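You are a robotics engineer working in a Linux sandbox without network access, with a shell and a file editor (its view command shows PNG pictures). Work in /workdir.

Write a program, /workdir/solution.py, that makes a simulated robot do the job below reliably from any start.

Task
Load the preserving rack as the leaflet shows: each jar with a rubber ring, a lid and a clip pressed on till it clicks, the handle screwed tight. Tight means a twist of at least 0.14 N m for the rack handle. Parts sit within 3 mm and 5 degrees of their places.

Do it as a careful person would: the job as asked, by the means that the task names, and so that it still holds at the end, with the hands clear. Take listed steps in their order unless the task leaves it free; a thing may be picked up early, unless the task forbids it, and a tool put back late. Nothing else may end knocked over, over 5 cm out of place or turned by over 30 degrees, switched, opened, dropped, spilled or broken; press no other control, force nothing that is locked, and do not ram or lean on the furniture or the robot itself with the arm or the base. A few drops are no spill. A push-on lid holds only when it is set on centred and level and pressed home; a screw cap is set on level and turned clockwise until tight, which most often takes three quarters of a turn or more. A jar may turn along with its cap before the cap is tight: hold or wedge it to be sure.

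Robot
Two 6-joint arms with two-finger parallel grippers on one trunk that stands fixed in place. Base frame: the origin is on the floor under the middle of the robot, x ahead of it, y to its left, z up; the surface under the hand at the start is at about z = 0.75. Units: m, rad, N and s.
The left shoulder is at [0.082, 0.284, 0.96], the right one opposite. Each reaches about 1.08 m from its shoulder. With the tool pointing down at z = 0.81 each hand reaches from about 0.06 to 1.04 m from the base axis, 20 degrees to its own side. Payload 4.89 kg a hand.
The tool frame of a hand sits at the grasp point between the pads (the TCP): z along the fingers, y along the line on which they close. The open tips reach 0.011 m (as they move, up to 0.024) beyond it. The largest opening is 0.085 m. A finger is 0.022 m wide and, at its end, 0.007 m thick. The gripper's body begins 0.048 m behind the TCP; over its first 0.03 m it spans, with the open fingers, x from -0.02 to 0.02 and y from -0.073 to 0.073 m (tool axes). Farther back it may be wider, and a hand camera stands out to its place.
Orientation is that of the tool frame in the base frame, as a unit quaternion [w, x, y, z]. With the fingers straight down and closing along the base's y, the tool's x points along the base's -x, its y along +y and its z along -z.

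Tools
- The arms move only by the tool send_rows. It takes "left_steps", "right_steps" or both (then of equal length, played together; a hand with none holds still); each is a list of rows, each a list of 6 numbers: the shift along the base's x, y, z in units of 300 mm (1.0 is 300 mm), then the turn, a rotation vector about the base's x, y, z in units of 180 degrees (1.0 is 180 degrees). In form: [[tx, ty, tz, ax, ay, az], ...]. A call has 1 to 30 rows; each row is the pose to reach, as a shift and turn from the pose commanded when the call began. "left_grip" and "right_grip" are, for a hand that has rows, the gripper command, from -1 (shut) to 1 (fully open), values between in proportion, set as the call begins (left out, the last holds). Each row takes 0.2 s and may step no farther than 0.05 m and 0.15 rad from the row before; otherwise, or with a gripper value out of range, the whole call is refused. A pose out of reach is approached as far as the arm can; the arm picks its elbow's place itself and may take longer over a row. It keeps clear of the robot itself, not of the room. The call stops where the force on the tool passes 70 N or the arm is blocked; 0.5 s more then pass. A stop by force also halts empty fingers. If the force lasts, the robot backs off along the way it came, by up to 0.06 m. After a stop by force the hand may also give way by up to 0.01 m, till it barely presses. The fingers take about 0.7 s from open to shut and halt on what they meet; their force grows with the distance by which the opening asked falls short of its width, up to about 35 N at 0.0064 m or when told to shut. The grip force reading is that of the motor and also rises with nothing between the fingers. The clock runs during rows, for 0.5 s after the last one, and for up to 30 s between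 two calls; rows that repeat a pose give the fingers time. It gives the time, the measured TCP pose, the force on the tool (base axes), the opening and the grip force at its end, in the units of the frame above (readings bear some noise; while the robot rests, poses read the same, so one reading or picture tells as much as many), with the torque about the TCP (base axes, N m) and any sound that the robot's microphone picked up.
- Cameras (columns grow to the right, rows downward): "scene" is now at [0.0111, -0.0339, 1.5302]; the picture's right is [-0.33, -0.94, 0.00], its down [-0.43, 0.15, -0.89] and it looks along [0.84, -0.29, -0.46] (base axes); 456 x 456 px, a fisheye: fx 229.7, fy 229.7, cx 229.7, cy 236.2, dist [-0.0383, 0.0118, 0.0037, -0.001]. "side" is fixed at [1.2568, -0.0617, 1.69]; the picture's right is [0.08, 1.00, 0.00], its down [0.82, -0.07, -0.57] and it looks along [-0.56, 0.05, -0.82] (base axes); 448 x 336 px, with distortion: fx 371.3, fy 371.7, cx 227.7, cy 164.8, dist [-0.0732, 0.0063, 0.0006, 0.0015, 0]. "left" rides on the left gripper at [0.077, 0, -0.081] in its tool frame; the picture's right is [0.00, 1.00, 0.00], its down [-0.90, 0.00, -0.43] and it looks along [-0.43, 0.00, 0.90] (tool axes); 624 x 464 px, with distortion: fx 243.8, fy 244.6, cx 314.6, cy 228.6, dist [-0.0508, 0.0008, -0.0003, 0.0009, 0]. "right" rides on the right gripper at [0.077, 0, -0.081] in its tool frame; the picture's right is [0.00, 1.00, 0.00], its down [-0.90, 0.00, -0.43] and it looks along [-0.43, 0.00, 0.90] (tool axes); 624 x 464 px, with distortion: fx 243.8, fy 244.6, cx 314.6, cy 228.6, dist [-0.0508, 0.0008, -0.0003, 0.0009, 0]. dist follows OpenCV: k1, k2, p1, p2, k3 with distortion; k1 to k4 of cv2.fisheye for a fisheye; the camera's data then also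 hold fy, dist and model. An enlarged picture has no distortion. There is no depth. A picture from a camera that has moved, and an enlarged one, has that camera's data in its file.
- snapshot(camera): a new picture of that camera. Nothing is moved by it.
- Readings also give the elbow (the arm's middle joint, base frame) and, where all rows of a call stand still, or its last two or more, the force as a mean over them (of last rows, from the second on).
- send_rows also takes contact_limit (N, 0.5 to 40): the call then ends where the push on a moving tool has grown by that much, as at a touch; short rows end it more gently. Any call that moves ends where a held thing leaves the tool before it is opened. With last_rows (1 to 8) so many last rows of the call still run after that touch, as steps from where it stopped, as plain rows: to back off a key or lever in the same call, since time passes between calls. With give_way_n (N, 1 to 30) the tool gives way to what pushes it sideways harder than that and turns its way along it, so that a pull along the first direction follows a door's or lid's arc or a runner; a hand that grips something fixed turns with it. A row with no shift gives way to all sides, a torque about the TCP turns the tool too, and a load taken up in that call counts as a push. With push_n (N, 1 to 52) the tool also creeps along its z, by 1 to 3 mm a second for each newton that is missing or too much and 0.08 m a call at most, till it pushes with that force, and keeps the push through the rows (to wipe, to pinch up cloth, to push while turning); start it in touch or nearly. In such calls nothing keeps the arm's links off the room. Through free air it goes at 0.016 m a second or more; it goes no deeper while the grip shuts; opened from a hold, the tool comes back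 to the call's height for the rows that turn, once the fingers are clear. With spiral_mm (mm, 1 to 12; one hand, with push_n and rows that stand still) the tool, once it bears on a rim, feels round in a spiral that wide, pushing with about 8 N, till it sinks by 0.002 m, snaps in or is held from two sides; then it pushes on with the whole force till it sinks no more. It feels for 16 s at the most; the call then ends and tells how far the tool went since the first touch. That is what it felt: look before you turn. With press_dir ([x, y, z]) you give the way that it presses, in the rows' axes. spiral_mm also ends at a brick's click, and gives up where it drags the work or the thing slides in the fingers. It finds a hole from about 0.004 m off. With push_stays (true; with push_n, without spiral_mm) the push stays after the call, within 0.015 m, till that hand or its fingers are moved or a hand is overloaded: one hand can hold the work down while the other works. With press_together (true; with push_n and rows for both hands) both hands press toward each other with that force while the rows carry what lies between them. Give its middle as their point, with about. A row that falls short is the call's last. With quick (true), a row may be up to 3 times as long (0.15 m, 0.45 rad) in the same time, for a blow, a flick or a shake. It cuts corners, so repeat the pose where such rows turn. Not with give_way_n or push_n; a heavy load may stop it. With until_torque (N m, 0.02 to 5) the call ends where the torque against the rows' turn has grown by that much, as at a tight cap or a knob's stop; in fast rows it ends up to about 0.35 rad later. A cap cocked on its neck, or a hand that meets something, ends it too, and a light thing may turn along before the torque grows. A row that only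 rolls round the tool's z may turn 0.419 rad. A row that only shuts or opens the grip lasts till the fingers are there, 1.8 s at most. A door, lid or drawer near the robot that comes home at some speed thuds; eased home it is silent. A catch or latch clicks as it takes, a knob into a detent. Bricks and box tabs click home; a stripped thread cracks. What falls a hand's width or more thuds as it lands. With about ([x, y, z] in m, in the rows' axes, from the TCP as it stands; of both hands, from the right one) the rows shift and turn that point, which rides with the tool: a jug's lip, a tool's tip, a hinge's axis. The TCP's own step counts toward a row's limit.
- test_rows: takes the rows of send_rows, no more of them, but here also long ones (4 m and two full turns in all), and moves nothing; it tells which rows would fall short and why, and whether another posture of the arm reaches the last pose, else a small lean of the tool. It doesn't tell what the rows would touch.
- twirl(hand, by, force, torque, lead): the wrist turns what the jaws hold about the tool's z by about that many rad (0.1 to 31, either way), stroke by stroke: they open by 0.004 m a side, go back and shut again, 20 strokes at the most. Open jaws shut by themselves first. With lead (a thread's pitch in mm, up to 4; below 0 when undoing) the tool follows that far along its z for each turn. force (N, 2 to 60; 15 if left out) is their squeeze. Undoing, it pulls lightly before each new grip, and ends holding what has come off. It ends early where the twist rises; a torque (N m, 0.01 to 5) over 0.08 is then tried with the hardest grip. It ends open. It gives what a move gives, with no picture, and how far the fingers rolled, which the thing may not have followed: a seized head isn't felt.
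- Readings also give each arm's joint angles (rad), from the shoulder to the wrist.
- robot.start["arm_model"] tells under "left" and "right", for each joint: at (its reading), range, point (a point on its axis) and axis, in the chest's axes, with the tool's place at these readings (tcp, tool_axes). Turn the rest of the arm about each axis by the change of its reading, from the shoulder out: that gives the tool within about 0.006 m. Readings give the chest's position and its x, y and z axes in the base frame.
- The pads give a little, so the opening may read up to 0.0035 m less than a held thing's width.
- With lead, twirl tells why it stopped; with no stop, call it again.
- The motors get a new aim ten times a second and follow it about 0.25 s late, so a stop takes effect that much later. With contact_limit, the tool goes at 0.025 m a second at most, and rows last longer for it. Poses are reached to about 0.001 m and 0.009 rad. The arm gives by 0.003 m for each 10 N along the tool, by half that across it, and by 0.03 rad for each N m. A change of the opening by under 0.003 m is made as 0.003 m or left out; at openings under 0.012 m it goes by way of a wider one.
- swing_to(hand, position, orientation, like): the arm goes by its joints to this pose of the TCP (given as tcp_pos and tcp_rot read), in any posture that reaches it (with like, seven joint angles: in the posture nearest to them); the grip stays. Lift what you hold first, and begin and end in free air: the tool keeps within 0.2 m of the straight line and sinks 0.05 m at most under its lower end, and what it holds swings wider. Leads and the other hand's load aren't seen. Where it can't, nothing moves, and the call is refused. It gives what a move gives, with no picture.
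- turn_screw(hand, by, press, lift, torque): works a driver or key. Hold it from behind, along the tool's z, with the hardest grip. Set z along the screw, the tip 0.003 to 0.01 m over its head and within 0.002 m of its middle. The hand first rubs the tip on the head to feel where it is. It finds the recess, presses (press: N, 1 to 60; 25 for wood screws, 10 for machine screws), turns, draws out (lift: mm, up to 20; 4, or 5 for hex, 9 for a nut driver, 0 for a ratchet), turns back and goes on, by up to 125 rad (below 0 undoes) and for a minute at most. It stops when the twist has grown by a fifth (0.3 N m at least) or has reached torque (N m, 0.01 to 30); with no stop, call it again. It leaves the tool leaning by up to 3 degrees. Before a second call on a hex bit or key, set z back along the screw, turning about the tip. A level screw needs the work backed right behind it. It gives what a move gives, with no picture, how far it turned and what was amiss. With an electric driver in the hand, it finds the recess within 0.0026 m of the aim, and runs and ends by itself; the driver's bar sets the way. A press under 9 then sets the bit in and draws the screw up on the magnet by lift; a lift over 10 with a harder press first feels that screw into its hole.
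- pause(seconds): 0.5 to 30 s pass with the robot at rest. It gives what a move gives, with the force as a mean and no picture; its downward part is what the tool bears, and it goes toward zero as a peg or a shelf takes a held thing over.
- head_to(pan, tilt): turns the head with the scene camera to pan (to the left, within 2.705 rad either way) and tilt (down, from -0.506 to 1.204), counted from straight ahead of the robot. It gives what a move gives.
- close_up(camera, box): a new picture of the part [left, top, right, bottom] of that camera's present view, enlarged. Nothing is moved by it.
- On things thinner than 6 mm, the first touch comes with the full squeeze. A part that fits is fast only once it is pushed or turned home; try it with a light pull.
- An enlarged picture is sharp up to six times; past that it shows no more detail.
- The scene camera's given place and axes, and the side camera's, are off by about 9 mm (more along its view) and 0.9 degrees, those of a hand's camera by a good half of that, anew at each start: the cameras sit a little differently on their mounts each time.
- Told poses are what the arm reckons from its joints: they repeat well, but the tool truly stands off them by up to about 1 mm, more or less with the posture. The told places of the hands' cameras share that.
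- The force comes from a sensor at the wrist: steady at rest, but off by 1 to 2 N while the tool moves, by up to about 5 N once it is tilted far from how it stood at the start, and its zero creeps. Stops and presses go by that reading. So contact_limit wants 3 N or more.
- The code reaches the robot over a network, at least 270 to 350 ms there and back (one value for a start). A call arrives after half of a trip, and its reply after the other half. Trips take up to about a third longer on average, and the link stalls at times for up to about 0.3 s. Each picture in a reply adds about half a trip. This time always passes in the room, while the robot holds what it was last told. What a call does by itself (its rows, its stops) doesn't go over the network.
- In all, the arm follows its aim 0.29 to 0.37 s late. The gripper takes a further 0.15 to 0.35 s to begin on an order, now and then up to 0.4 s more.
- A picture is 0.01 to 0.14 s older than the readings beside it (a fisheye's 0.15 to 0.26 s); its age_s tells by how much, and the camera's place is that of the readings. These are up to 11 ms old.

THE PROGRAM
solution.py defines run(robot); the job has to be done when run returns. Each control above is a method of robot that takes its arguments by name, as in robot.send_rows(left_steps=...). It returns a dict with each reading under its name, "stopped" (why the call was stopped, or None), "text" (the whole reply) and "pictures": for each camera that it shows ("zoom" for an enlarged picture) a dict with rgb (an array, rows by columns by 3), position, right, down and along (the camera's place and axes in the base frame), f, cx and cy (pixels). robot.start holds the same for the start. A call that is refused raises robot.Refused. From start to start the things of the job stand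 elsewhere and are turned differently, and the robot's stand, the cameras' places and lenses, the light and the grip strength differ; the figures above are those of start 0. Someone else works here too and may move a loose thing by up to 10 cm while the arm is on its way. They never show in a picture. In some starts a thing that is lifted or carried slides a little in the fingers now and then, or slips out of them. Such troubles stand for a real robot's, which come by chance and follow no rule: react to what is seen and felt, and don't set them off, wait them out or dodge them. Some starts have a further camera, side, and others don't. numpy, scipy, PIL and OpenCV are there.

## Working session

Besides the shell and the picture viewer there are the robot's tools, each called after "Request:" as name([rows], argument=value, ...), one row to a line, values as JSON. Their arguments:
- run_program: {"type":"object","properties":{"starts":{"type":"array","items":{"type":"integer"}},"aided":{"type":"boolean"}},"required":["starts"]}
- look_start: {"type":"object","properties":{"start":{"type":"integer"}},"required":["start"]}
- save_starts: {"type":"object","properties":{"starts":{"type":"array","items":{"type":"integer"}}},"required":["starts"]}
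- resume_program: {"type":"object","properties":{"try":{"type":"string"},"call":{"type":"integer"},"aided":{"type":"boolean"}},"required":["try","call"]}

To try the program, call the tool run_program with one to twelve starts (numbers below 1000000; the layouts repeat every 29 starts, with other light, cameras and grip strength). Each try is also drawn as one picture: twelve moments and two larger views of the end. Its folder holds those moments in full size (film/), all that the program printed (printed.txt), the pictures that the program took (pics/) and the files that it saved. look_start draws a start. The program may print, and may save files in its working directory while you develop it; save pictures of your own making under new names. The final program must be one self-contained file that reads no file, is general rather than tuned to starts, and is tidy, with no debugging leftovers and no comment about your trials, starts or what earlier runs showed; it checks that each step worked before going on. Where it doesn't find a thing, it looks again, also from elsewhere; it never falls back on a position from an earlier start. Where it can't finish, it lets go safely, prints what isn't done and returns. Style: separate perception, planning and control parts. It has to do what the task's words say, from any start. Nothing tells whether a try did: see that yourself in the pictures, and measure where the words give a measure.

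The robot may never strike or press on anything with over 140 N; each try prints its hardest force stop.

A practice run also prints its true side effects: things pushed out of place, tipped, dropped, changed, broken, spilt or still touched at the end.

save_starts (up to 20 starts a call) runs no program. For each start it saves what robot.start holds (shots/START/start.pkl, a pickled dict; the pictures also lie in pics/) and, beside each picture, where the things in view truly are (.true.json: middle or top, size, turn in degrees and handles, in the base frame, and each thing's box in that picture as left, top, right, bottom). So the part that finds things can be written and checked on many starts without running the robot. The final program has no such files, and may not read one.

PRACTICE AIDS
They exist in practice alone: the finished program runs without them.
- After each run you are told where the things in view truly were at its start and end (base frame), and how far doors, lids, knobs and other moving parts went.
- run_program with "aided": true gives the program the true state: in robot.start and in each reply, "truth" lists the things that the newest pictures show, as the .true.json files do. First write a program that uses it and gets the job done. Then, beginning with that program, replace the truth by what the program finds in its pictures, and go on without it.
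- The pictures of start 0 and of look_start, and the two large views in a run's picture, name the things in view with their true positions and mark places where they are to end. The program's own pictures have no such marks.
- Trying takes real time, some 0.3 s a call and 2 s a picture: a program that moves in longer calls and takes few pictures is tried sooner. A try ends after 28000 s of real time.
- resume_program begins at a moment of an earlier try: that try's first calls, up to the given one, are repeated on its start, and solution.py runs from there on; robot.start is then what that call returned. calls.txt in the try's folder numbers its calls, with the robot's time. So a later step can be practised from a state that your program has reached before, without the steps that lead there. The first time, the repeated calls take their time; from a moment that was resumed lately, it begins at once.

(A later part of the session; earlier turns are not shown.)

```bash
cd /workdir/dev; cat src/32_locate.py src/34_scene.py
```

```text
BOARD_THICKNESS = 12 * MM
RACK_THICKNESS = 5 * MM
RAIL_HEIGHT = 7 * MM
PERCHES = np.array([5, 40, 90]) * MM                    # heights of what juts from the board
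BOARD_SIDES = np.array([(-0.2, 0.13), (-0.339, 0.339)])  # from the middle of the rack
WORKSPACE = np.array([(0.36, -0.72), (1.12, 0.52)])
STANDS = {RING: boxes(((-42, 42), (-14, 14), (0, 7))),
          HANDLE: boxes(((-20, 20), (-20, 20), (0, 20)))}
# The scores from which a match is worth a closer look, and from which it is believed.
LEAST_GLIMPSE = {JAR: 0.38, LID: 0.45, RING: 0.45, CLIP: 0.3, HANDLE: 0.4}
LEAST_SCORE = {JAR: 0.36, LID: 0.52, RING: 0.45, CLIP: 0.37, HANDLE: 0.35, RACK: 0.5}
LEVEL_WAYS = freedom([X * 2 * MM, Y * 2 * MM], [Z * 5 * DEG])


class Bench:
    """What stays put: the table, the board under the rack, and the leaflet behind the board."""

    def __init__(self, rack):
        self.origin = shifted(rack, -RACK_THICKNESS * Z)
        self.board_top = self.origin[2, 3]
        self.table_top = self.board_top - BOARD_THICKNESS
        self.board = box(*BOARD_SIDES, (-0.1, 0)).at(self.origin)
        self.ground = box((-1, 3), (-2, 2), (self.table_top - 0.1, self.table_top)) + self.board
        back = BOARD_SIDES[0, 1]
        leaflet = frame((back + 0.02, 0, -BOARD_THICKNESS), Y * 25 * DEG)
        self.backdrop = (box((0, 0.1), (-0.22, 0.24), (0, 0.31)).at(leaflet)
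                         + box((back + 0.15, 1), (-1, 1), (-0.1, 0.4))).at(self.origin)
        self.stands = Solids()      # of the rings and the handle

    def add_stand(self, thing):
        place = [*thing.position[:2], self.board_top]
        self.stands += STANDS[thing.kind].at(shifted(self.origin, place - self.origin[:3, 3]))

    def local(self, points):
        return (points - self.origin[:3, 3]) @ self.origin[:3, :3]

    def inside_board(self, points):
        """How far inside the board's outline each point lies; negative outside."""
        flat = self.local(points)[..., :2]
        return np.minimum(flat - BOARD_SIDES[:, 0], BOARD_SIDES[:, 1] - flat).min(-1)

    def outside_rack(self, points):
        """How far outside the rack's outline each point lies; negative inside."""
        return norm(self.local(points)[..., :2]) - 0.1

    def before_leaflet(self, points):
        local = self.local(points)
        beside = np.abs(local[..., 1]) > 0.24
        return local[..., 0] < BOARD_SIDES[0, 1] + np.where(beside, 0.12, 0.025)

    def white(self, view):
        """The board's colour in this view, from its palest places; None if little of it shows."""
        points = carry(self.origin, grid(*[np.arange(*side, 0.01) for side in BOARD_SIDES], [0]))
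        points = points[view.shows(points) & ~view.cover.hide(points, view.eye)]
        if len(points) < 100:
            return None
        colours = sample(view.log, view.project(points)[None])[0]
        return np.median(colours[colours[:, 2] >= np.percentile(colours[:, 2], 70)], axis=0)


def tipped(tilt, count):
    """Postures of a round thing with this tilt in degrees, toward all sides."""
    return [turned(way[:3] * tilt * DEG) for way in circle(1, 0, count)]


@functools.cache
def level_postures(kind):
    """The ways in which a thing stands or lies on a level surface."""
    if kind is CLIP:
        headings = [turned(Z * turn * DEG) for turn in range(0, 360, 10)]
        return headings[:18] + [heading @ turned(X * 90 * DEG) for heading in headings]
    return [np.eye(4)] + {JAR: tipped(90, 36), HANDLE: tipped(87.4, 72)}.get(kind, [])


@functools.cache
def leaning_postures(kind):
    """The ways in which a thing leans on a low edge."""
    if kind is CLIP:
        return [lying @ turned(way * 24 * DEG)
                for lying in level_postures(CLIP)[18:] for way in (X, -X, Z, -Z)]
    if kind is HANDLE:
        return tipped(80, 72) + tipped(95, 72)
    return tipped(15, 8) + tipped(75, 24) + tipped(105, 24) if kind is JAR else tipped(20, 8)


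def set_down(kind, postures, view, spot, height):
    """These postures on the line of sight to the spot, with their lowest points at that height."""
    poses = np.array(postures)
    rises = -carry(poses, kind.points)[..., 2].min(-1, keepdims=True)
    return shifted(poses, view.on_level(view.project(spot), height + rises))


def perched(kind, view, spot, bench):
    """Poses in which a thing may have come to rest on the rack."""
    steep = tipped(45, 16) if kind.round else []
    postures = level_postures(kind) + leaning_postures(kind) + steep
    return np.concatenate([set_down(kind, postures, view, spot, bench.board_top + height)
                           for height in PERCHES])


def free_ways(kind, pose, view, across, deep, turn):
    """All the ways a thing can move, but for a round thing's spin."""
    sight = pointing(0 * Z, pose[:3, 3] - view.eye, view.pose[:3, 0])[:3, :3].T
    axes = pose[:3, :3].T[:2 if kind.round else 3]
    return freedom(sight * [[across], [across], [deep]], axes * turn)


def refine(kind, pose, view, ways):
    """The thing fitted to the picture, moving only in these ways."""
    pose = search(kind, pose, view, ways, 0.7 * MM, rounds=5, count=40 * len(ways))
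    pose = fit(kind, pose, [view], ways)
    return Thing(kind, pose, rate(kind, pose, view))


def refine_freely(kind, pose, view, ground=None):
    """The thing fitted to the picture in any posture; resting on the ground, if given."""
    for grain, size in ((1.0 * MM, 1), (0.5 * MM, 0.5)):
        ways = free_ways(kind, pose, view, 1.5 * MM, 6 * MM, 8 * DEG) * size
        pose = search(kind, pose, view, ways, grain, ground)
    deep = 4 * MM if ground is None else 0.3 * MM
    pose = fit(kind, pose, [view], free_ways(kind, pose, view, 2 * MM, deep, 4 * DEG))
    penalty = 0.06 if ground is None else 0.02 + unrest(ground, carry(pose, kind.points))
    return Thing(kind, pose, rate(kind, pose, view) - penalty)


def best_of(things):
    return max((thing for thing in things if thing), key=lambda thing: thing.score, default=None)


def glimpse(kind, view, spot, bench):
    """A quick score for there being a thing of this kind near the spot."""
    if bench.outside_rack(spot) < 0:
        guesses = perched(kind, view, spot, bench)
    else:
        height = bench.board_top if bench.inside_board(spot) > 0 else bench.table_top
        postures = level_postures(kind) + leaning_postures(kind)[::3]
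        guesses = set_down(kind, postures, view, spot, height)
    return max((rate(kind, guess.pose, view, 1 * MM)
                for guess in scan(kind, guesses, view, 0.028)[:5]), default=0)


def match_level(kind, view, spot, radius, bench):
    """Matches near the spot for a thing that rests on the table, the board or the rails."""
    inside, span = bench.inside_board(spot), radius + kind.radius
    heights = [bench.board_top] * int(inside > -span) + [bench.table_top] * int(inside < span)
    if kind is RING and inside > 0:
        heights.append(bench.board_top + RAIL_HEIGHT)
    guesses = []
    for height in heights:
        poses = set_down(kind, level_postures(kind), view, spot, height)
        guesses += [guess for guess in scan(kind, poses, view, radius)[:4] if guess.score > 0.15 and (
            bench.inside_board(guess.position) > -9 * MM if height > bench.table_top
            else bench.inside_board(carry(guess.pose, kind.points)).max() < 6 * MM)]
    matches = [refine(kind, guess.pose, view, LEVEL_WAYS[:2 if kind.round and guess.tilt < DEG else 3])
               for guess in sorted(guesses, key=lambda thing: -thing.score)[:3]]
    if kind is JAR and matches and best_of(matches).tilt > 45 * DEG:
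        both_ways = [nudged(best_of(matches).pose, 0 * Z, Z * turn) for turn in (0, np.pi)]
        matches += [refine(kind, guess.pose, view, LEVEL_WAYS)
                    for guess in scan(kind, both_ways, view, 0.015)]
    return matches


def match_leaning(kind, view, spot, radius, bench, clutter):
    """Matches near the spot for a thing that leans on the board's edge or on other things."""
    ground = bench.ground + clutter
    if bench.outside_rack(spot) < 0.02:
        poses = perched(kind, view, spot, bench)
    elif abs(bench.inside_board(spot)) < radius + kind.radius:
        poses = set_down(kind, leaning_postures(kind), view, spot, bench.table_top)
    elif clutter.distance(spot, 1) < kind.radius:
        poses = set_down(kind, leaning_postures(kind), view, spot, bench.board_top)
    else:
        return []
    guesses = [guess for guess in scan(kind, poses, view, radius)[:12] if guess.score > 0.15]
    for guess in guesses:
        guess.score -= min(unrest(bench.board + clutter, carry(guess.pose, kind.points)), 0.3) / 2
    return [refine_freely(kind, guess.pose, view, ground)
            for guess in sorted(guesses, key=lambda thing: -thing.score)[:3]]


def locate(kind, view, spot, radius, bench, clutter):
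    """The best match near this spot for a thing at rest, or None."""
    view = view.behind(clutter)
    return best_of(match_level(kind, view, spot, radius, bench)
                   + match_leaning(kind, view, spot, radius, bench, clutter))


def hint(kind, view, white):
    """A rough map of where in the picture things of this kind may be."""
    red, green, blue = np.moveaxis(view.log - np.float32(white), -1, 0)
    if kind is CLIP:
        corners = cv2.cornerMinEigenVal(green, int(0.008 / view.pixel_size(view.target)) + 2)
        return np.minimum(np.sqrt(np.maximum(corners, 0)) * 25, 1)
    if kind is JAR:
        likely = (green < -0.45) & (blue - green > -0.15) & (blue - red < 0.12) & (green > -2.4)
    elif kind is LID:
        likely = (green - red > 0.07) & (green - blue > 0)
    elif kind is RACK:
        likely = blue - red > 0.4
    else:
        likely = (red - green > 0.5) & (blue - green < -0.15)
    return likely.astype(np.float32)


def has_colour(thing, view, white):
    """Whether the picture has the thing's colour within its outline; steel has none."""
    if thing.kind is CLIP:
        return True
    inner = thing.kind.points * {RING: 0.92, LID: 0.5, JAR: 0.4, HANDLE: 0.1}[thing.kind]
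    pixels = view.project(carry(thing.pose, inner))
    return sample(hint(thing.kind, view, white), pixels[None]).mean() > 0.3


def candidates(kind, view, white, bench=None):
    """Spots in the open where a thing of this kind may be, the likeliest first."""
    pixels = grid(np.arange(0, view.size[1], 4), np.arange(0, view.size[0], 4))[:, ::-1] + 1.5
    height = TABLE_TOP + {JAR: 0.055, HANDLE: 0.08}.get(kind, 0.017)
    spots = view.on_level(pixels, height)
    allowed = np.all((spots[:, :2] > WORKSPACE[0]) & (spots[:, :2] < WORKSPACE[1]), axis=1)
    allowed &= ~view.cover.grown(3 * MM).hide(view.on_level(pixels, height - 0.017), view.eye)
    if bench is not None:
        allowed &= bench.before_leaflet(spots)
    shape = -(-view.size[::-1] // 4)
    likely = cv2.resize(hint(kind, view, white), tuple(shape[::-1]), interpolation=cv2.INTER_AREA)
    blur = (0.04 if kind is RACK else 0.013) / (4 * view.pixel_size(view.target))
    likely = cv2.GaussianBlur(likely * allowed.reshape(shape), (0, 0), blur).ravel()
    found = []
    while likely.max() > 0.08 and len(found) < 24:
        found.append(spots[likely.argmax()])
        likely[norm(spots - found[-1]) < (0.12 if kind is RACK else 0.036)] = 0
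    return found


def find_rack(view):
    """The rack, turned so that its x axis points away from the robot, or None."""
    results = []
    for spot in candidates(RACK, view, np.zeros(3))[:2]:
        guesses = [frame((*spot[:2], TABLE_TOP + BOARD_THICKNESS + RACK_THICKNESS), Z * turn)
                   for turn in np.arange(-42, 45, 6) * DEG]
        results += [refine(RACK, guess.pose, view, LEVEL_WAYS)
                    for guess in scan(RACK, guesses, view, 0.04, 2 * MM)[:1]]
    return best_of(rack for rack in results if rack.score > LEAST_SCORE[RACK])


# How high above the rack's plate the middle of each part is in its place.
SEAT_HEIGHT = {JAR: 42 * MM, RING: 76.5 * MM, LID: 84.5 * MM, CLIP: 86.5 * MM, HANDLE: 126.5 * MM}


@dataclass(eq=False)
class Place:
    """Where one part belongs, as the leaflet shows."""
    name: str
    kind: Kind
    offset: np.ndarray              # from the middle of the rack, in its axes
    below: list                     # the places under it, from the bottom up
    thing: Thing = None

    @property
    def ready(self):
        return self.thing is None and all(under.thing for under in self.below)

    @property
    def stack(self):
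        return [under.thing for under in self.below]


class Scene:
    """What is known of the bench and the things on it."""

    def __init__(self):
        self.rack, self.bench, self.things = None, None, []
        self.places = []
        for kind, (number, well) in itertools.product((JAR, RING, LID, CLIP), enumerate(WELLS)):
            self.places.append(Place(f"{kind.name} {number + 1}", kind, well,
                                     self.places[number::len(WELLS)]))
        self.places.append(Place("handle", HANDLE, 0 * Z, []))

    def loose(self, kind):
        placed = [place.thing for place in self.places]
        return [thing for thing in self.things if thing.kind is kind and thing not in placed]

    def misses(self, kind):
        """Whether fewer things of this kind are known than there are places for them."""
        return (sum(thing.kind is kind for thing in self.things)
                < sum(place.kind is kind for place in self.places))

    def add(self, thing):
        """Takes note of a thing, and of the stand that it is on before the work has begun."""
        self.things.append(thing)
        if thing.kind in STANDS and not any(place.thing for place in self.places):
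            self.bench.add_stand(thing)

    def solids(self, without=()):
        return union(thing.solids for thing in [self.rack, *self.things] if thing not in without)

    def clutter(self, point, without=()):
        """Whatever stands on the bench near this point."""
        return (self.solids(without) + self.bench.stands).near(point, 0.12)

    def landmark(self, place):
        """The thing on which a part is centred when it goes to this place."""
        return place.stack[2 if place.kind is CLIP else 0] if place.below else self.rack

    def seat(self, place):
        """The pose of the part in this place. The clips' bridges run along the rack's y."""
        pose = self.rack.pose @ frame(place.offset + SEAT_HEIGHT[place.kind] * Z, Z * 90 * DEG)
        if place.below:
            pose[:2, 3] = self.landmark(place).position[:2]
        return pose

    def sits_well(self, thing, place):
        shift, turn = difference(self.seat(place), thing.pose)
        askew = 0 if thing.kind.round else abs(np.sin(turn[2]))
        return norm(shift) < 3 * MM and max(thing.tilt, askew) < 5 * DEG


class Camera:
    """The camera of one hand, and what can be found out with it."""

    FINGER_BOXES = (140, 200, 490, 460), (150, 240, 290, 344), (340, 240, 480, 344)
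    OVERVIEW_BOX = (110, 0, 510, 300)
    MOST_LETDOWNS = 4               # fruitless close looks for one kind from one lookout

    def __init__(self, robot, arm):
        self.robot, self.arm = robot, arm
        lens = robot.start["pictures"][arm.side]
        self.focal, self.bend = lens["f"], lens["dist"][0]
        self.centre = np.array([lens["cx"], lens["cy"]])
        self.size = np.array(lens["rgb"].shape[1::-1])
        self.mount, self.white = CAMERA_MOUNT, np.log(np.full(3, 210))

    def enlarge(self, limits):
        reply = self.robot.close_up(camera=self.arm.side, box=[int(limit) for limit in limits])
        return reply["pictures"]["zoom"]

    def view(self, limits):
        return View(self.enlarge(limits), self.mount, gripper_solids(self.arm.opening + 1 * MM))

    def look(self, point, radius):
        """An enlarged view of what lies within this radius of the point."""
        local = carry(inverse(self.arm.pose @ self.mount), point[None])[0]
        flat = local[:2] / local[2]
        middle = self.centre + self.focal * flat * (1 + self.bend * flat @ flat)
        half = self.focal * radius * norm(local) / local[2] ** 2 / self.size[1]
        half = np.clip(half, 1 / 12, 0.5) * self.size
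        middle = np.clip(middle, half, self.size - half)
        return self.view([*(middle - half), *(middle + half)])

    def calibrate(self):
        """Learns the camera's true mount from the open fingers; tells whether that worked."""
        mount, score = calibrate([View(self.enlarge(limits)) for limits in self.FINGER_BOXES])
        if score > 0.68:
            self.mount = mount
        return score > 0.68

    def survey(self, scene, kinds, zone, thorough):
        """Adds to the scene the missing things of these kinds that lie between two limits of y.

        A thorough survey follows fainter signs, and also looks on the rack."""
        overview, close_ups = self.view(self.OVERVIEW_BOX), []
        scene.rack = scene.rack or find_rack(overview)
        if scene.rack is None:
            return
        bench = scene.bench = scene.bench or Bench(scene.rack.pose)
        white = bench.white(overview)
        self.white = self.white if white is None else white
        if thorough:
            self.find_fallen_home(scene, kinds, overview)
        for kind in filter(scene.misses, kinds):
            letdowns = 0
            for spot in self.leads(scene, kind, overview, zone, thorough):
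                same = union(thing.solids for thing in scene.things if thing.kind is kind)
                if same.grown(8 * MM).hide(spot[None], overview.eye):
                    continue
                around = spot + circle(kind.radius + 0.01, 0, 8)[:, :3]
                view = next((view for view in close_ups if view.shows(around).all()), None)
                if view is None:
                    view = self.look(spot, max(kind.radius, 0.07))
                    close_ups.append(view)
                thing = locate(kind, view, spot, 0.028, bench, scene.clutter(spot))
                if self.is_real(thing, view, scene):
                    scene.add(thing)
                else:
                    letdowns += 1
                if letdowns == self.MOST_LETDOWNS or not scene.misses(kind):
                    break

    def leads(self, scene, kind, overview, zone, thorough):
        """The spots that are worth a closer look, the most promising first."""
        bench, known = scene.bench, overview.behind(scene.solids())
        if thorough:
            hidden = union(thing.solids for thing in scene.things if thing.kind is kind)
        else:
            hidden = scene.solids() + (bench.stands if kind is CLIP else Solids())
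        spots = [spot for spot in candidates(kind, overview.behind(hidden), self.white, bench)
                 if zone[0] < spot[1] < zone[1]]
        scores = np.array([glimpse(kind, known, spot, bench) for spot in spots])
        least = LEAST_GLIMPSE[kind] * (0.65 if thorough else 1)
        return [spots[index] for index in np.argsort(-scores) if scores[index] > least]

    def find_fallen_home(self, scene, kinds, overview):
        """Counts in the parts that turn out to be in their places already."""
        for place in scene.places:
            if place.ready and place.kind in kinds and place.kind in (JAR, RING, LID):
                seat = scene.seat(place)
                if rate(place.kind, seat, overview, 1.5 * MM) > 0.5 * LEAST_GLIMPSE[place.kind]:
                    thing = self.find_seated(place, scene)
                    if thing and scene.sits_well(thing, place):
                        place.thing = thing
                        scene.add(thing)

    def is_real(self, thing, view, scene, former=None):
        """Whether a match is good, has the right colour and isn't in the room of another thing."""
        if thing is None or thing.score < LEAST_SCORE[thing.kind]:
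            return False
        others = [other for other in scene.things if other is not former]
        if any(other.kind is thing.kind and norm(other.position - thing.position) < 0.012
               for other in others):
            return False
        points = carry(thing.pose, thing.kind.points * 0.9)
        taken = union(other.solids for other in others).distance(points) < -3 * MM
        return taken.mean() < 0.1 and has_colour(thing, view, self.white)

    def find_again(self, thing, scene):
        """Measures a loose thing from close by; tells whether it is still about there."""
        kind, clutter = thing.kind, scene.clutter(thing.position, [thing])
        view = self.look(carry(thing.pose, kind.points).mean(0), min(kind.radius, 0.06) + 0.025)
        found = locate(kind, view, thing.position, 0.02, scene.bench, clutter)
        if found is None or found.score < LEAST_SCORE[kind] + 0.25:
            found = best_of([found] + [refine_freely(kind, guess.pose, view.behind(clutter))
                                       for guess in (thing, found) if guess])
        if not self.is_real(found, view, scene, thing):
            return False
        thing.pose, thing.score = found.pose, found.score
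        return True

    def find_held(self, thing):
        """Measures how a thing sits in the fingers; tells whether it was seen there."""
        kind, (x, y, z) = thing.kind, self.arm.pose[:3, :3].T
        view = self.look(carry(thing.pose, kind.points).mean(0), min(kind.radius + 0.012, 0.06))
        slide = freedom([x * 1.5 * MM, y * 0.7 * MM, z * 1.5 * MM],
                        [y * 3 * DEG, x * 1.5 * DEG, z * 1.5 * DEG])
        found = refine(kind, thing.pose, view, slide)
        if found.score < LEAST_SCORE[kind] + 0.15:
            guesses = [nudged(thing.pose, z * depth * MM, y * turn * DEG)
                       for depth in (0, 6) for turn in range(-40, 41, 8)]
            for guess in scan(kind, guesses, view, 0.012)[:3]:
                other = refine(kind, guess.pose, view, slide)
                other.score -= 0.04 + 0.2 * norm(difference(thing.pose, other.pose)[1])
                found = best_of([found, other])
        if found.score < 0.8 * LEAST_SCORE[kind]:
            return False
        thing.pose = found.pose
        return True

    def find_landmark(self, place, scene):
        """Measures anew the thing on which a part is to be centred."""
        mark = scene.landmark(place)
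        if mark is scene.rack:
            view = self.look(carry(mark.pose, place.offset[None] / 2)[0], 0.085)
        else:
            view = self.look(scene.seat(place)[:3, 3], 0.045)
        view = view.behind(scene.solids([mark, scene.rack, *place.stack]))
        ways = freedom([X * 1.5 * MM, Y * 1.5 * MM], [] if mark.kind.round else [Z * 0.5 * DEG])
        found = refine(mark.kind, mark.pose, view, ways)
        if found.score < LEAST_SCORE[mark.kind]:
            return False
        mark.pose = found.pose
        return True

    def find_seated(self, place, scene):
        """The part as it lies at this place, or None."""
        kind, seat = place.kind, scene.seat(place)
        view = self.look(seat[:3, 3], min(kind.radius, 0.06) + 0.015)
        found = refine(kind, seat, view, LEVEL_WAYS[:2 if kind.round else 3] * 0.75)
        for rise in (0, 7):
            found = best_of([found, refine_freely(kind, shifted(seat, Z * rise * MM), view)])
        if found.score < LEAST_SCORE[kind] or not has_colour(found, view, self.white):
            return None
        return found
```

```bash
cd /workdir/dev; cat src/40_kinematics.py src/42_grips.py src/44_planner.py src/50_arm.py
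```

```text
# ======================================================================================
# Planning
# ======================================================================================
LEAST_BEND = 0.2        # of the elbow
MOST_SPIN = 2.9         # of the last joint


class Setback(Exception):
    """A step did not go as planned; it may be tried again."""


class Kinematics:
    """One arm. Its angles are heading, shoulder, elbow, wrist dip, wrist swing and spin."""

    UPPER, FORE, WRIST, TOOL, OFFSET = 0.425, 0.3922, 0.0997, 0.2420, 0.1333

    def __init__(self, shoulder):
        self.base = np.asarray(shoulder, float)
        self.offset = -np.sign(self.base[1]) * self.OFFSET

    @staticmethod
    def _plane(heading):
        c, s, zero = np.cos(heading), np.sin(heading), 0 * heading
        return np.stack([c, s, zero], -1), np.stack([-s, c, zero], -1)

    def angles(self, poses):
        """The angles for one tool pose or many; the elbow's is NaN out of reach."""
        x, z = poses[..., :3, 0], poses[..., :3, 2]
        wrist = poses[..., :3, 3] - self.TOOL * z - self.base
        with np.errstate(invalid="ignore"):
            heading = (np.arctan2(wrist[..., 1], wrist[..., 0])
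                       - np.arcsin(self.offset / norm(wrist[..., :2])))
            out, side = self._plane(heading)
            link = unit(np.cross(z, side))
            end = wrist - self.WRIST * link
            reach, height = dot(end, out), end[..., 2]
            elbow = np.arccos((reach ** 2 + height ** 2 - self.UPPER ** 2 - self.FORE ** 2)
                              / (2 * self.UPPER * self.FORE))
        shoulder = np.arctan2(reach, height) - np.arctan2(
            self.FORE * np.sin(elbow), self.UPPER + self.FORE * np.cos(elbow))
        dip = np.arctan2(-link[..., 2], dot(link, out))
        swing = np.arcsin(np.clip(dot(z, side), -1, 1))
        spin = np.arctan2(dot(np.cross(x, link), z), -dot(link, x))
        return np.stack([heading, shoulder, elbow, dip, swing, spin], -1)

    def chain(self, angles):
        """The tool pose for these angles, and where the elbow and the wrist joints are."""
        heading, shoulder, elbow, dip, swing, spin = np.moveaxis(angles, -1, 0)[..., None]
        out, side = self._plane(heading[..., 0])
        knee = self.base + self.UPPER * (np.sin(shoulder) * out + np.cos(shoulder) * Z)
        end = knee + self.FORE * (np.sin(shoulder + elbow) * out + np.cos(shoulder + elbow) * Z)
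        link = np.cos(dip) * out - np.sin(dip) * Z
        wrist = end + self.offset * side + self.WRIST * link
        z = np.cos(swing) * np.cross(side, link) + np.sin(swing) * side
        x = -np.cos(spin) * link + np.sin(spin) * np.cross(link, z)
        poses = np.zeros(angles.shape[:-1] + (4, 4))
        poses[..., :3, :] = np.stack([x, np.cross(z, x), z, wrist + self.TOOL * z], -1)
        poses[..., 3, 3] = 1
        return poses, np.stack([knee, end, end + self.offset * side, wrist], -2)

    def within_reach(self, pose, lever=0.0):
        """The pose, leant toward the shoulder as far as it takes to reach it.

        It leans about the point that lies `lever` beyond the TCP."""
        if self.angles(pose)[2] >= LEAST_BEND:
            return pose
        pivot = pose @ frame(lever * Z)
        leans = np.arange(0, 45, 0.2)[:, None] * DEG * unit(np.cross(pivot[:3, 3] - self.base, Z))
        poses = np.tile(pivot, (len(leans), 1, 1))
        poses[:, :3, :3] = Rotation.from_rotvec(leans).as_matrix() @ pivot[:3, :3]
        poses = poses @ frame(-lever * Z)
        reached = self.angles(poses)[:, 2] >= LEAST_BEND
        if not reached.any():
            raise Setback("the place is out of reach")
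        return poses[reached.argmax()]


@dataclass(eq=False)
class Grip:
    """A way to hold a thing."""
    pose: np.ndarray                # of the tool, in the thing's axes
    width: float                    # between the pads
    opening: float                  # of the fingers as they come and go
    firm: bool                      # fit to put the thing in its place with
    cost: float


def grips(spot, closing, toward, depth, width, pitches, play=6, firm=False, cost=0.0):
    """Grips on one spot of a thing, in its axes and in mm, with the camera on either side.

    The fingers point `toward` the spot, tipped by each pitch about the closing line,
    and the leading corner of the pads goes `depth` past it. They open by `play` a side."""
    result = []
    for pitch, side in itertools.product(np.multiply(pitches, DEG), (1, -1)):
        z = turned(closing * pitch)[:3, :3] @ toward
        bite = (depth - 11 * abs(np.sin(pitch))) / np.cos(pitch) * MM
        tcp = np.multiply(spot, MM) + z * (bite - fingertip(width * MM))
        result.append(Grip(pointing(tcp, z, side * np.cross(closing, z)), width * MM,
                           (width + 2 * play) * MM, firm, cost))
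    return result


def clip_grips():
    """From above by the loop; for a lying clip also by the legs, or across loop and bridge."""
    result = grips((0, 0, 13.8), X, -Z, 5.4, 22, (0, 8, 14, 20, 26), firm=True)
    for pitch, height in ((-45, 11.5), (-30, 18.2), (-15, 20), (0, 20), (20, 23)):
        result += grips((0, 0, height), X, Y, 5.5, 22, [pitch], play=5)
    for pitch, height in ((-45, -7), (-30, -5), (0, -3), (25, -2)):
        result += grips((0, 0, height), X, Y, 5.5, 60.2, [pitch], play=5.5, cost=0.3)
    return result + grips((0, 0, 13), Z, Y, 5.5, 14.8, (0, 20, -20, 35, -35, 50, -50),
                          play=4, cost=0.3)


GRIPS = {
    JAR: (grips((0, 0, 18), X, -Z, 14, 54, (0, 8, 16, 24), play=7, firm=True)
          + grips((0, 0, 5), X, -Z, 16, 54, (45, 60), play=8)
          + grips((0, 0, 0), X, Y, 12, 54, (0, 20, -20), play=8)),
    RING: grips((23.2, 0, 0), X, -Z, 1.5, 6.8, [0], play=4.1, firm=True),
    LID: (grips((0, 0, 0), X, -Z, 4, 54, [0], firm=True)
          + grips((0, 3, 0), X, -Z, 4, 54, (7, 14, 21), firm=True)
          + grips((0, 6, 0), X, -Z, 4, 54, (30, 40))),
    CLIP: clip_grips(),
    HANDLE: (grips((0, 0, 0), X, -Z, 10, 28, [0], play=7, firm=True)
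             + grips((0, 0, -4), X, -Z, 11, 28, (30, 45, 60), play=7)
             + grips((0, 0, 0), X, Y, 11, 28, (0, 20, -20), play=7))}

# How far a thing, or the fingers round it, must travel straight; and how high it waits above.
ENTRY = {JAR: 30 * MM, RING: 3 * MM, LID: 10 * MM, CLIP: 20 * MM, HANDLE: 8 * MM}
HOVER = {JAR: 35 * MM, RING: 30 * MM, LID: 35 * MM, CLIP: 42 * MM, HANDLE: 22 * MM}
# How far above its seat a part is when it first bears: the fingers round a ring meet the neck,
# and the handle stops where its thread begins.
BEARING = {RING: 9 * MM, HANDLE: 5.5 * MM}
# The leans, in degrees, with which a part may be brought to a seat that is hard to reach.
LEANS = {RING: (2, 4, 6, 8, 10), HANDLE: (1, 2, 3)}
# How far above its goal a thing may come to a stop and still count as set down.
SLACK = {JAR: 8 * MM, RING: 4 * MM, LID: 3.5 * MM, CLIP: 6 * MM, HANDLE: 3.5 * MM}
STANDOFF = 0.08


def spins(kind, step=15):
    """The turns about its own axis that leave a thing the same."""
    return np.array([turned(Z * turn * DEG) for turn in range(0, 360, step if kind.round else 180)])


@functools.cache
def hand_points(width, opening):
    """Points on the hand, in tool axes, with the fingers both at this width and this opening."""
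    points = [WRIST_AND_CAMERA.surface(16 * MM)]
    for fingers in (gripper_solids(width), gripper_solids(opening)):
        fine, coarse = fingers.surface(3.5 * MM), fingers.surface(10 * MM)
        points += [fine[fine[:, 2] > fine[:, 2].max() - 13 * MM], coarse]
    return np.concatenate(points)


@dataclass(eq=False)
class Goal:
    """Where a thing may be put: in a place of the rack, or aside to be taken anew."""
    poses: np.ndarray
    costs: np.ndarray
    place: Place = None


@dataclass(eq=False)
class Move:
    """Taking a thing with one arm and putting it somewhere."""
    arm: "Arm"
    thing: Thing
    grip: Grip
    tool: np.ndarray                # the pose in which it is taken
    goal: Goal
    cost: float


class Planner:
    """Chooses arms, grips and routes that are within reach and clear of everything."""

    STAND_ASIDE, LAY_ASIDE = 4, 18  # what it costs to put a thing aside first

    def __init__(self, scene, arms):
        self.scene, self.arms = scene, arms
        self.whim = 0.0             # grows with setbacks, so that other ways get their turn
        self.random = np.random.default_rng(0)

    def surroundings(self, without):
        bench = self.scene.bench
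        return self.scene.solids(without) + bench.backdrop + bench.stands

    def goal_at(self, place):
        kind = place.kind
        seat = shifted(self.scene.seat(place), BEARING.get(kind, 0) * Z)
        foot = frame(kind.points[:, 2].min() * Z)
        poses, costs = [seat], [0]
        for lean, arm in itertools.product(LEANS.get(kind, ()), self.arms):
            axis = unit(np.cross(seat[:3, 3] - arm.kinematics.base, Z))
            poses.append(nudged(seat @ foot, 0 * Z, axis * lean * DEG) @ inverse(foot))
            costs.append(0.5 * lean)
        turns = spins(kind)
        poses = (np.array(poses)[:, None] @ turns).reshape(-1, 4, 4)
        return Goal(poses, np.repeat(costs, len(turns)), place)

    def goal_aside(self, thing, lying):
        """On open level ground that both arms reach with ease: upright, or top to the robot."""
        bench, obstacles = self.scene.bench, self.surroundings([thing])
        spots = grid(np.arange(0.48, 0.8, 0.02), np.arange(-0.3, 0.31, 0.02), [0])
        inside = bench.inside_board(spots)
        spots[:, 2] = np.where(inside > 0, bench.board_top, bench.table_top)
        room = np.minimum(obstacles.distance(spots + 0.01 * Z, 0.12),
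                          obstacles.distance(spots + 0.07 * Z, 0.16) / 1.3)
        merit = np.minimum(room, np.abs(inside) * 1.6) - 0.15 * norm(spots[:, :2] - (0.6, 0))
        merit += self.whim * 0.005 * self.random.random(len(spots))
        postures = [turned(X * turn * DEG) for turn in ((90, -90) if lying else (0,))]
        poses = (spins(JAR)[:, None] @ postures).reshape(-1, 4, 4)
        rise = -carry(poses[0], thing.kind.points)[:, 2].min()
        costs = self.LAY_ASIDE + 2 * poses[:, 0, 2] if lying else np.full(len(poses), self.STAND_ASIDE)
        return Goal(shifted(poses, spots[merit.argmax()] + rise * Z), costs)

    def goals(self, thing, place):
        yield self.goal_at(place)
        yield self.goal_aside(thing, lying=False)
        if thing.kind in (JAR, CLIP, HANDLE) and thing.tilt > 45 * DEG:
            yield self.goal_aside(thing, lying=True)

    def best_tool(self, arm, grip, tools, costs, entries, obstacles, ground, bound=np.inf):
        """The cheapest of these tool poses that is feasible and costs less than the bound.

        `entries` are the shifts from which the hand comes in straight. Returns cost and pose."""
        angles = arm.kinematics.angles(np.stack([tools, shifted(tools, entries)]))
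        bend, spin = angles[..., 2].min(0), angles[0, :, 5]
        tilt = angle(tools[:, :3, 2], -Z)
        sight = angle(tools[:, :3, :3] @ CAMERA_MOUNT[:3, 2], -Z)
        turn = Rotation.from_matrix(tools[:, :3, :3] @ arm.pose[:3, :3].T).magnitude()
        costs = (costs + (tilt / (30 * DEG)) ** 2 + np.maximum(sight / (20 * DEG) - 1.5, 0) ** 2
                 + 2 * np.maximum(0.55 - bend, 0) + np.maximum(np.abs(spin) - 2.2, 0)
                 + 0.1 * np.abs(spin - arm.angles[5]) + 0.3 * np.minimum(turn / (12 * DEG), 1)
                 + self.whim * self.random.random(len(tools)))
        feasible = (bend >= LEAST_BEND) & (np.abs(spin) < MOST_SPIN) & (tilt < 65 * DEG)
        points, best = hand_points(grip.width, grip.opening), None
        for index in np.flatnonzero(feasible)[np.argsort(costs[feasible])]:
            if costs[index] >= bound:
                break
            hand = carry(tools[index], points)
            if ground.distance(hand, 5 * MM).min() < 0.7 * MM:
                continue
            room = obstacles.distance(hand, 10 * MM).min()
            cost = costs[index] + 5 * (1 - room / (10 * MM)) ** 2
            if room > 0.7 * MM and cost < bound:
                bound, best = cost, (cost, tools[index])
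        return best

    def taking(self, arm, thing, grip, bound):
        """The best pose in which to take a thing with this grip.

        Where need be, the grip is shallower, or the hand leans toward the shoulder."""
        kind, bench, pose = thing.kind, self.scene.bench, thing.pose
        if kind.round:
            level = np.cross(Z, pose[:3, 2]) if thing.tilt > 5 * DEG else bench.origin[:3, 0]
            pose = pointing(thing.position, pose[:3, 2], level)
        tools = pose @ spins(kind) @ grip.pose
        costs = np.full(len(tools), grip.cost)
        ground, obstacles = bench.ground, self.surroundings([thing])
        if kind is RING:
            ground, obstacles = Solids(), self.scene.solids([thing]) + bench.backdrop
            costs += 2 * np.abs(np.sin(2 * angle(tools[:, :3, 1], bench.origin[:3, 0])))
        else:
            backs = np.array([0, 1.5, 3, 4.5])
            tools = np.concatenate([tools @ frame(-back * MM * Z) for back in backs])
            costs = (costs + 0.15 * backs[:, None] ** 2).ravel()
        if norm(thing.position - arm.kinematics.base) > 0.85:
            tips = frame(fingertip(grip.width) * Z)
            axis, leans = unit(np.cross(thing.position - arm.kinematics.base, Z)), np.arange(4) * 5
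            leant = np.tile(tools @ tips, (len(leans), 1, 1, 1))
            for poses, lean in zip(leant, leans):
                poses[:, :3, :3] = turned(axis * lean * DEG)[:3, :3] @ poses[:, :3, :3]
            tools, costs = leant.reshape(-1, 4, 4) @ inverse(tips), (costs + leans[:, None]).ravel()
        entries = -ENTRY[kind] * tools[:, :3, 2]
        return self.best_tool(arm, grip, tools, costs, entries, obstacles, ground, bound)

    def putting(self, arm, thing, grip, goal, bound=np.inf):
        """The best pose in which to let go of a thing that is held with this grip."""
        if goal.place and not grip.firm:
            return None
        obstacles = self.surroundings([thing, *(goal.place.stack if goal.place else [])])
        ground = self.scene.bench.ground
        if thing is arm.thing or thing.kind is RING:
            ground = ground.grown(-5 * MM)
        return self.best_tool(arm, grip, goal.poses @ grip.pose, goal.costs, ENTRY[thing.kind] * Z,
                              obstacles, ground, bound)

    def next_move(self, things, place):
        """The best first move toward bringing one of these things to the place.

        What has come to lie on the rack is in the way, and goes first."""
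        best, bound = None, np.inf
        for thing in things:
            ways = itertools.product(self.goals(thing, place), self.arms, GRIPS[thing.kind])
            for goal, arm, grip in ways:
                extra = norm(thing.position - arm.pose[:3, 3]) - thing.score
                extra -= 50 * (self.scene.bench.outside_rack(thing.position) < 0)
                if goal.costs.min() + extra >= bound or goal.place and not grip.firm:
                    continue
                take = self.taking(arm, thing, grip, bound - extra - goal.costs.min())
                put = take and self.putting(arm, thing, grip, goal, bound - extra - take[0])
                if put:
                    bound = extra + take[0] + put[0]
                    best = Move(arm, thing, grip, take[1], goal, bound)
        return best

    @staticmethod
    def next_probe(misses):
        """Where the stud most likely is, from the aim, after missing it at these offsets."""
        offsets = grid(*[np.arange(-5, 5.1, 0.2) * MM] * 2, [0])
        belief = (1 + (norm(offsets) / (1.6 * MM)) ** 2) ** -2
        for miss in misses:
            belief *= 1 - 0.7 * np.exp(-(norm(offsets[:, :2] - miss[:2]) / (0.85 * MM)) ** 2)
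        return offsets[belief.argmax()]

    @staticmethod
    def line(arm, pose, direction, distances):
        """Poses along a straight line; where it leaves the arm's reach, the hand leans."""
        lever = arm.held_points()[:, 2].max(initial=0)
        return [arm.kinematics.within_reach(shifted(pose, direction * distance), lever)
                for distance in distances]

    def route(self, arm, target):
        """Up, across by the joints as low as is safe, and down to the target."""
        points = np.r_[gripper_solids(arm.opening).surface(12 * MM),
                       WRIST_AND_CAMERA.surface(20 * MM), arm.held_points()[::3]]
        ends, bench, obstacles = (arm.pose, target), self.scene.bench, Solids()
        if bench:
            far = norm(target[:2, 3] - arm.pose[:2, 3]) > 0.08
            headroom = far * (0.03 if arm.thing else 0.08)
            obstacles = (self.scene.solids([arm.thing]) + bench.stands
                         + bench.backdrop.grown(-6 * MM) + bench.ground.at(frame(headroom * Z)))
        for level in min(end[2, 3] for end in ends) + np.arange(0, 0.3, 0.01):
            up, down = (self.line(arm, end, Z, np.linspace(0, max(level - end[2, 3], 0), 12))
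                        for end in ends)
            angles = arm.kinematics.angles(np.array([up[-1], down[-1]]))
            across = arm.kinematics.chain(np.linspace(*angles, 60))[0]
            if all(obstacles.distance(carry(pose, points), 0.02).min() > 0.014
                   for pose in across[::3]):
                return [*up, *across, *down[::-1]]
        raise Setback("there is no clear way")


# ======================================================================================
# Control
# ======================================================================================
WIDEST = 0.085
GIVE = 0.3 * MM         # how far the arm gives for each newton along the tool
TOUCH = 4               # N


class Arm:
    """One arm with its gripper, as of its last reply, and what it holds."""

    def __init__(self, robot, side):
        self.robot, self.side, self.reply = robot, side, robot.start
        shoulder = np.add(robot.start["arm_model"][side]["point"][0], robot.start["chest position"])
        self.kinematics = Kinematics(shoulder)
        self.camera = Camera(robot, self)
        self.thing, self.grip = None, None
        self.free_force = self.force    # what the wrist read when it last touched nothing
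        self.clicked = False            # whether a click was heard since then

    @property
    def pose(self):
        quaternion = np.roll(self.reply[f"{self.side}_tcp_rot"], -1)
        return frame(self.reply[f"{self.side}_tcp_pos"], Rotation.from_quat(quaternion).as_rotvec())

    @property
    def angles(self):
        return self.kinematics.angles(self.pose)

    @property
    def opening(self):
        return float(self.reply[f"{self.side}_gripper_width"])

    @property
    def force(self):
        return np.array(self.reply[f"{self.side}_wrist_force"], float)

    def held_points(self):
        """Points on the thing in the hand, in tool axes."""
        if self.thing is None:
            return np.zeros((0, 3))
        return carry(inverse(self.grip.pose), self.thing.kind.points)

    def holds(self, width):
        return abs(self.opening - width) < min(0.4 * width, 6 * MM)

    def is_near(self, pose, distance, turn):
        shift, rotation = difference(self.pose, pose)
        return norm(shift) < distance and norm(rotation) < turn

    def send(self, poses, opening=None, **options):
        """One call with a row for each pose; returns why it was stopped, if it was."""
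        here = self.pose
        rows = [np.r_[shift / 0.3, turn / np.pi].tolist()
                for shift, turn in (difference(here, pose) for pose in poses)]
        if opening is not None:
            options[f"{self.side}_grip"] = float(np.clip(2 * opening / WIDEST - 1, -1, 1))
        try:
            self.reply = self.robot.send_rows(**{f"{self.side}_steps": rows}, **options)
        except self.robot.Refused as refusal:
            raise Setback(f"a move was refused: {refusal}") from refusal
        self.clicked |= any(line.startswith("heard") and ("snap" in line or "click" in line)
                            for line in self.reply["text"].splitlines())
        if self.thing:
            self.thing.pose = self.pose @ inverse(self.grip.pose)
            if opening is None and not self.holds(self.grip.width):
                raise Setback(f"the {self.thing.kind.name} slipped out of the fingers")
        return self.reply["stopped"]

    def follow(self, path, pace=1.0, opening=None):
        """Goes along a path through free air and comes to rest at its end."""
        path = [self.pose, *path]
        steps = [max(norm(shift) / 0.04, norm(turn) / 0.115) / pace
                 for shift, turn in map(difference, path, path[1:])]
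        marks = np.r_[0, np.cumsum(steps)]
        even = np.linspace(0, marks[-1], int(marks[-1]) + 2)[1:]
        poses = [between(path[int(share)], path[int(np.ceil(share))], share % 1)
                 for share in np.interp(even, marks, np.arange(len(path)))]
        while poses:
            rows = list(itertools.takewhile(lambda pose: self.is_near(pose, 1, 2), poses[:28]))
            poses = poses[len(rows):]
            if self.send(rows + rows[-1:], opening) or not self.is_near(rows[-1], 0.015, 6 * DEG):
                raise Setback(f"the {self.side} arm was stopped on its way")
        self.free_force, self.clicked = self.force, False

    def feel_along(self, poses):
        """Goes through these poses till it touches something; tells whether it did."""
        stopped = self.send(poses, contact_limit=TOUCH)
        return bool(stopped) or norm(self.force - self.free_force) > TOUCH

    def ease_off(self, away):
        """Backs off in this direction till the hand barely presses."""
        for _ in range(4):
            push = (self.force - self.free_force) @ away
            if push < 2:
                return
            self.send([shifted(self.pose, away * (push - 1) * GIVE * 0.85)] * 2)

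    def set_opening(self, opening):
        for _ in range(3):
            if abs(self.opening - opening) < 1.5 * MM:
                return
            self.send([self.pose], opening)
        if abs(self.opening - opening) > 3.5 * MM:
            raise Setback(f"the {self.side} fingers don't open")

    def take_hold(self, thing, grip):
        """Shuts the fingers on a thing; tells whether it is between them.

        The pads turn a thing that lies askew between them."""
        self.send([self.pose], 0)
        self.send([self.pose] * 2)
        if not self.holds(grip.width):
            return False
        found = inverse(thing.pose) @ self.pose
        meant = min(spins(thing.kind, 1) @ grip.pose, key=lambda pose: norm(difference(pose, found)[1]))
        askew = np.cross(found[:3, 1], meant[:3, 1])
        self.thing, self.grip = thing, replace(grip, pose=nudged(found, 0 * Z, askew))
        return True

    def let_go(self, opening):
        self.thing, self.grip = None, None
        self.set_opening(opening)

    def press_till_click(self):
        """Presses down harder and harder, then eases off; tells whether a click was heard."""
        for force in (15, 24, 32, 41, 50):
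            if not self.clicked:
                self.send([self.pose] * 7, push_n=force, press_dir=[0, 0, -1])
        self.ease_off(Z)
        return self.clicked

    def screw_till_tight(self, torque):
        """Turns what is between the fingers clockwise; tells whether it took this torque."""
        self.thing, self.grip = None, None
        for _ in range(5):
            self.reply = self.robot.twirl(hand=self.side, by=14, force=30, torque=torque, lead=1.25)
            if "torque asked for" in self.reply["text"]:
                return True
        return False
```

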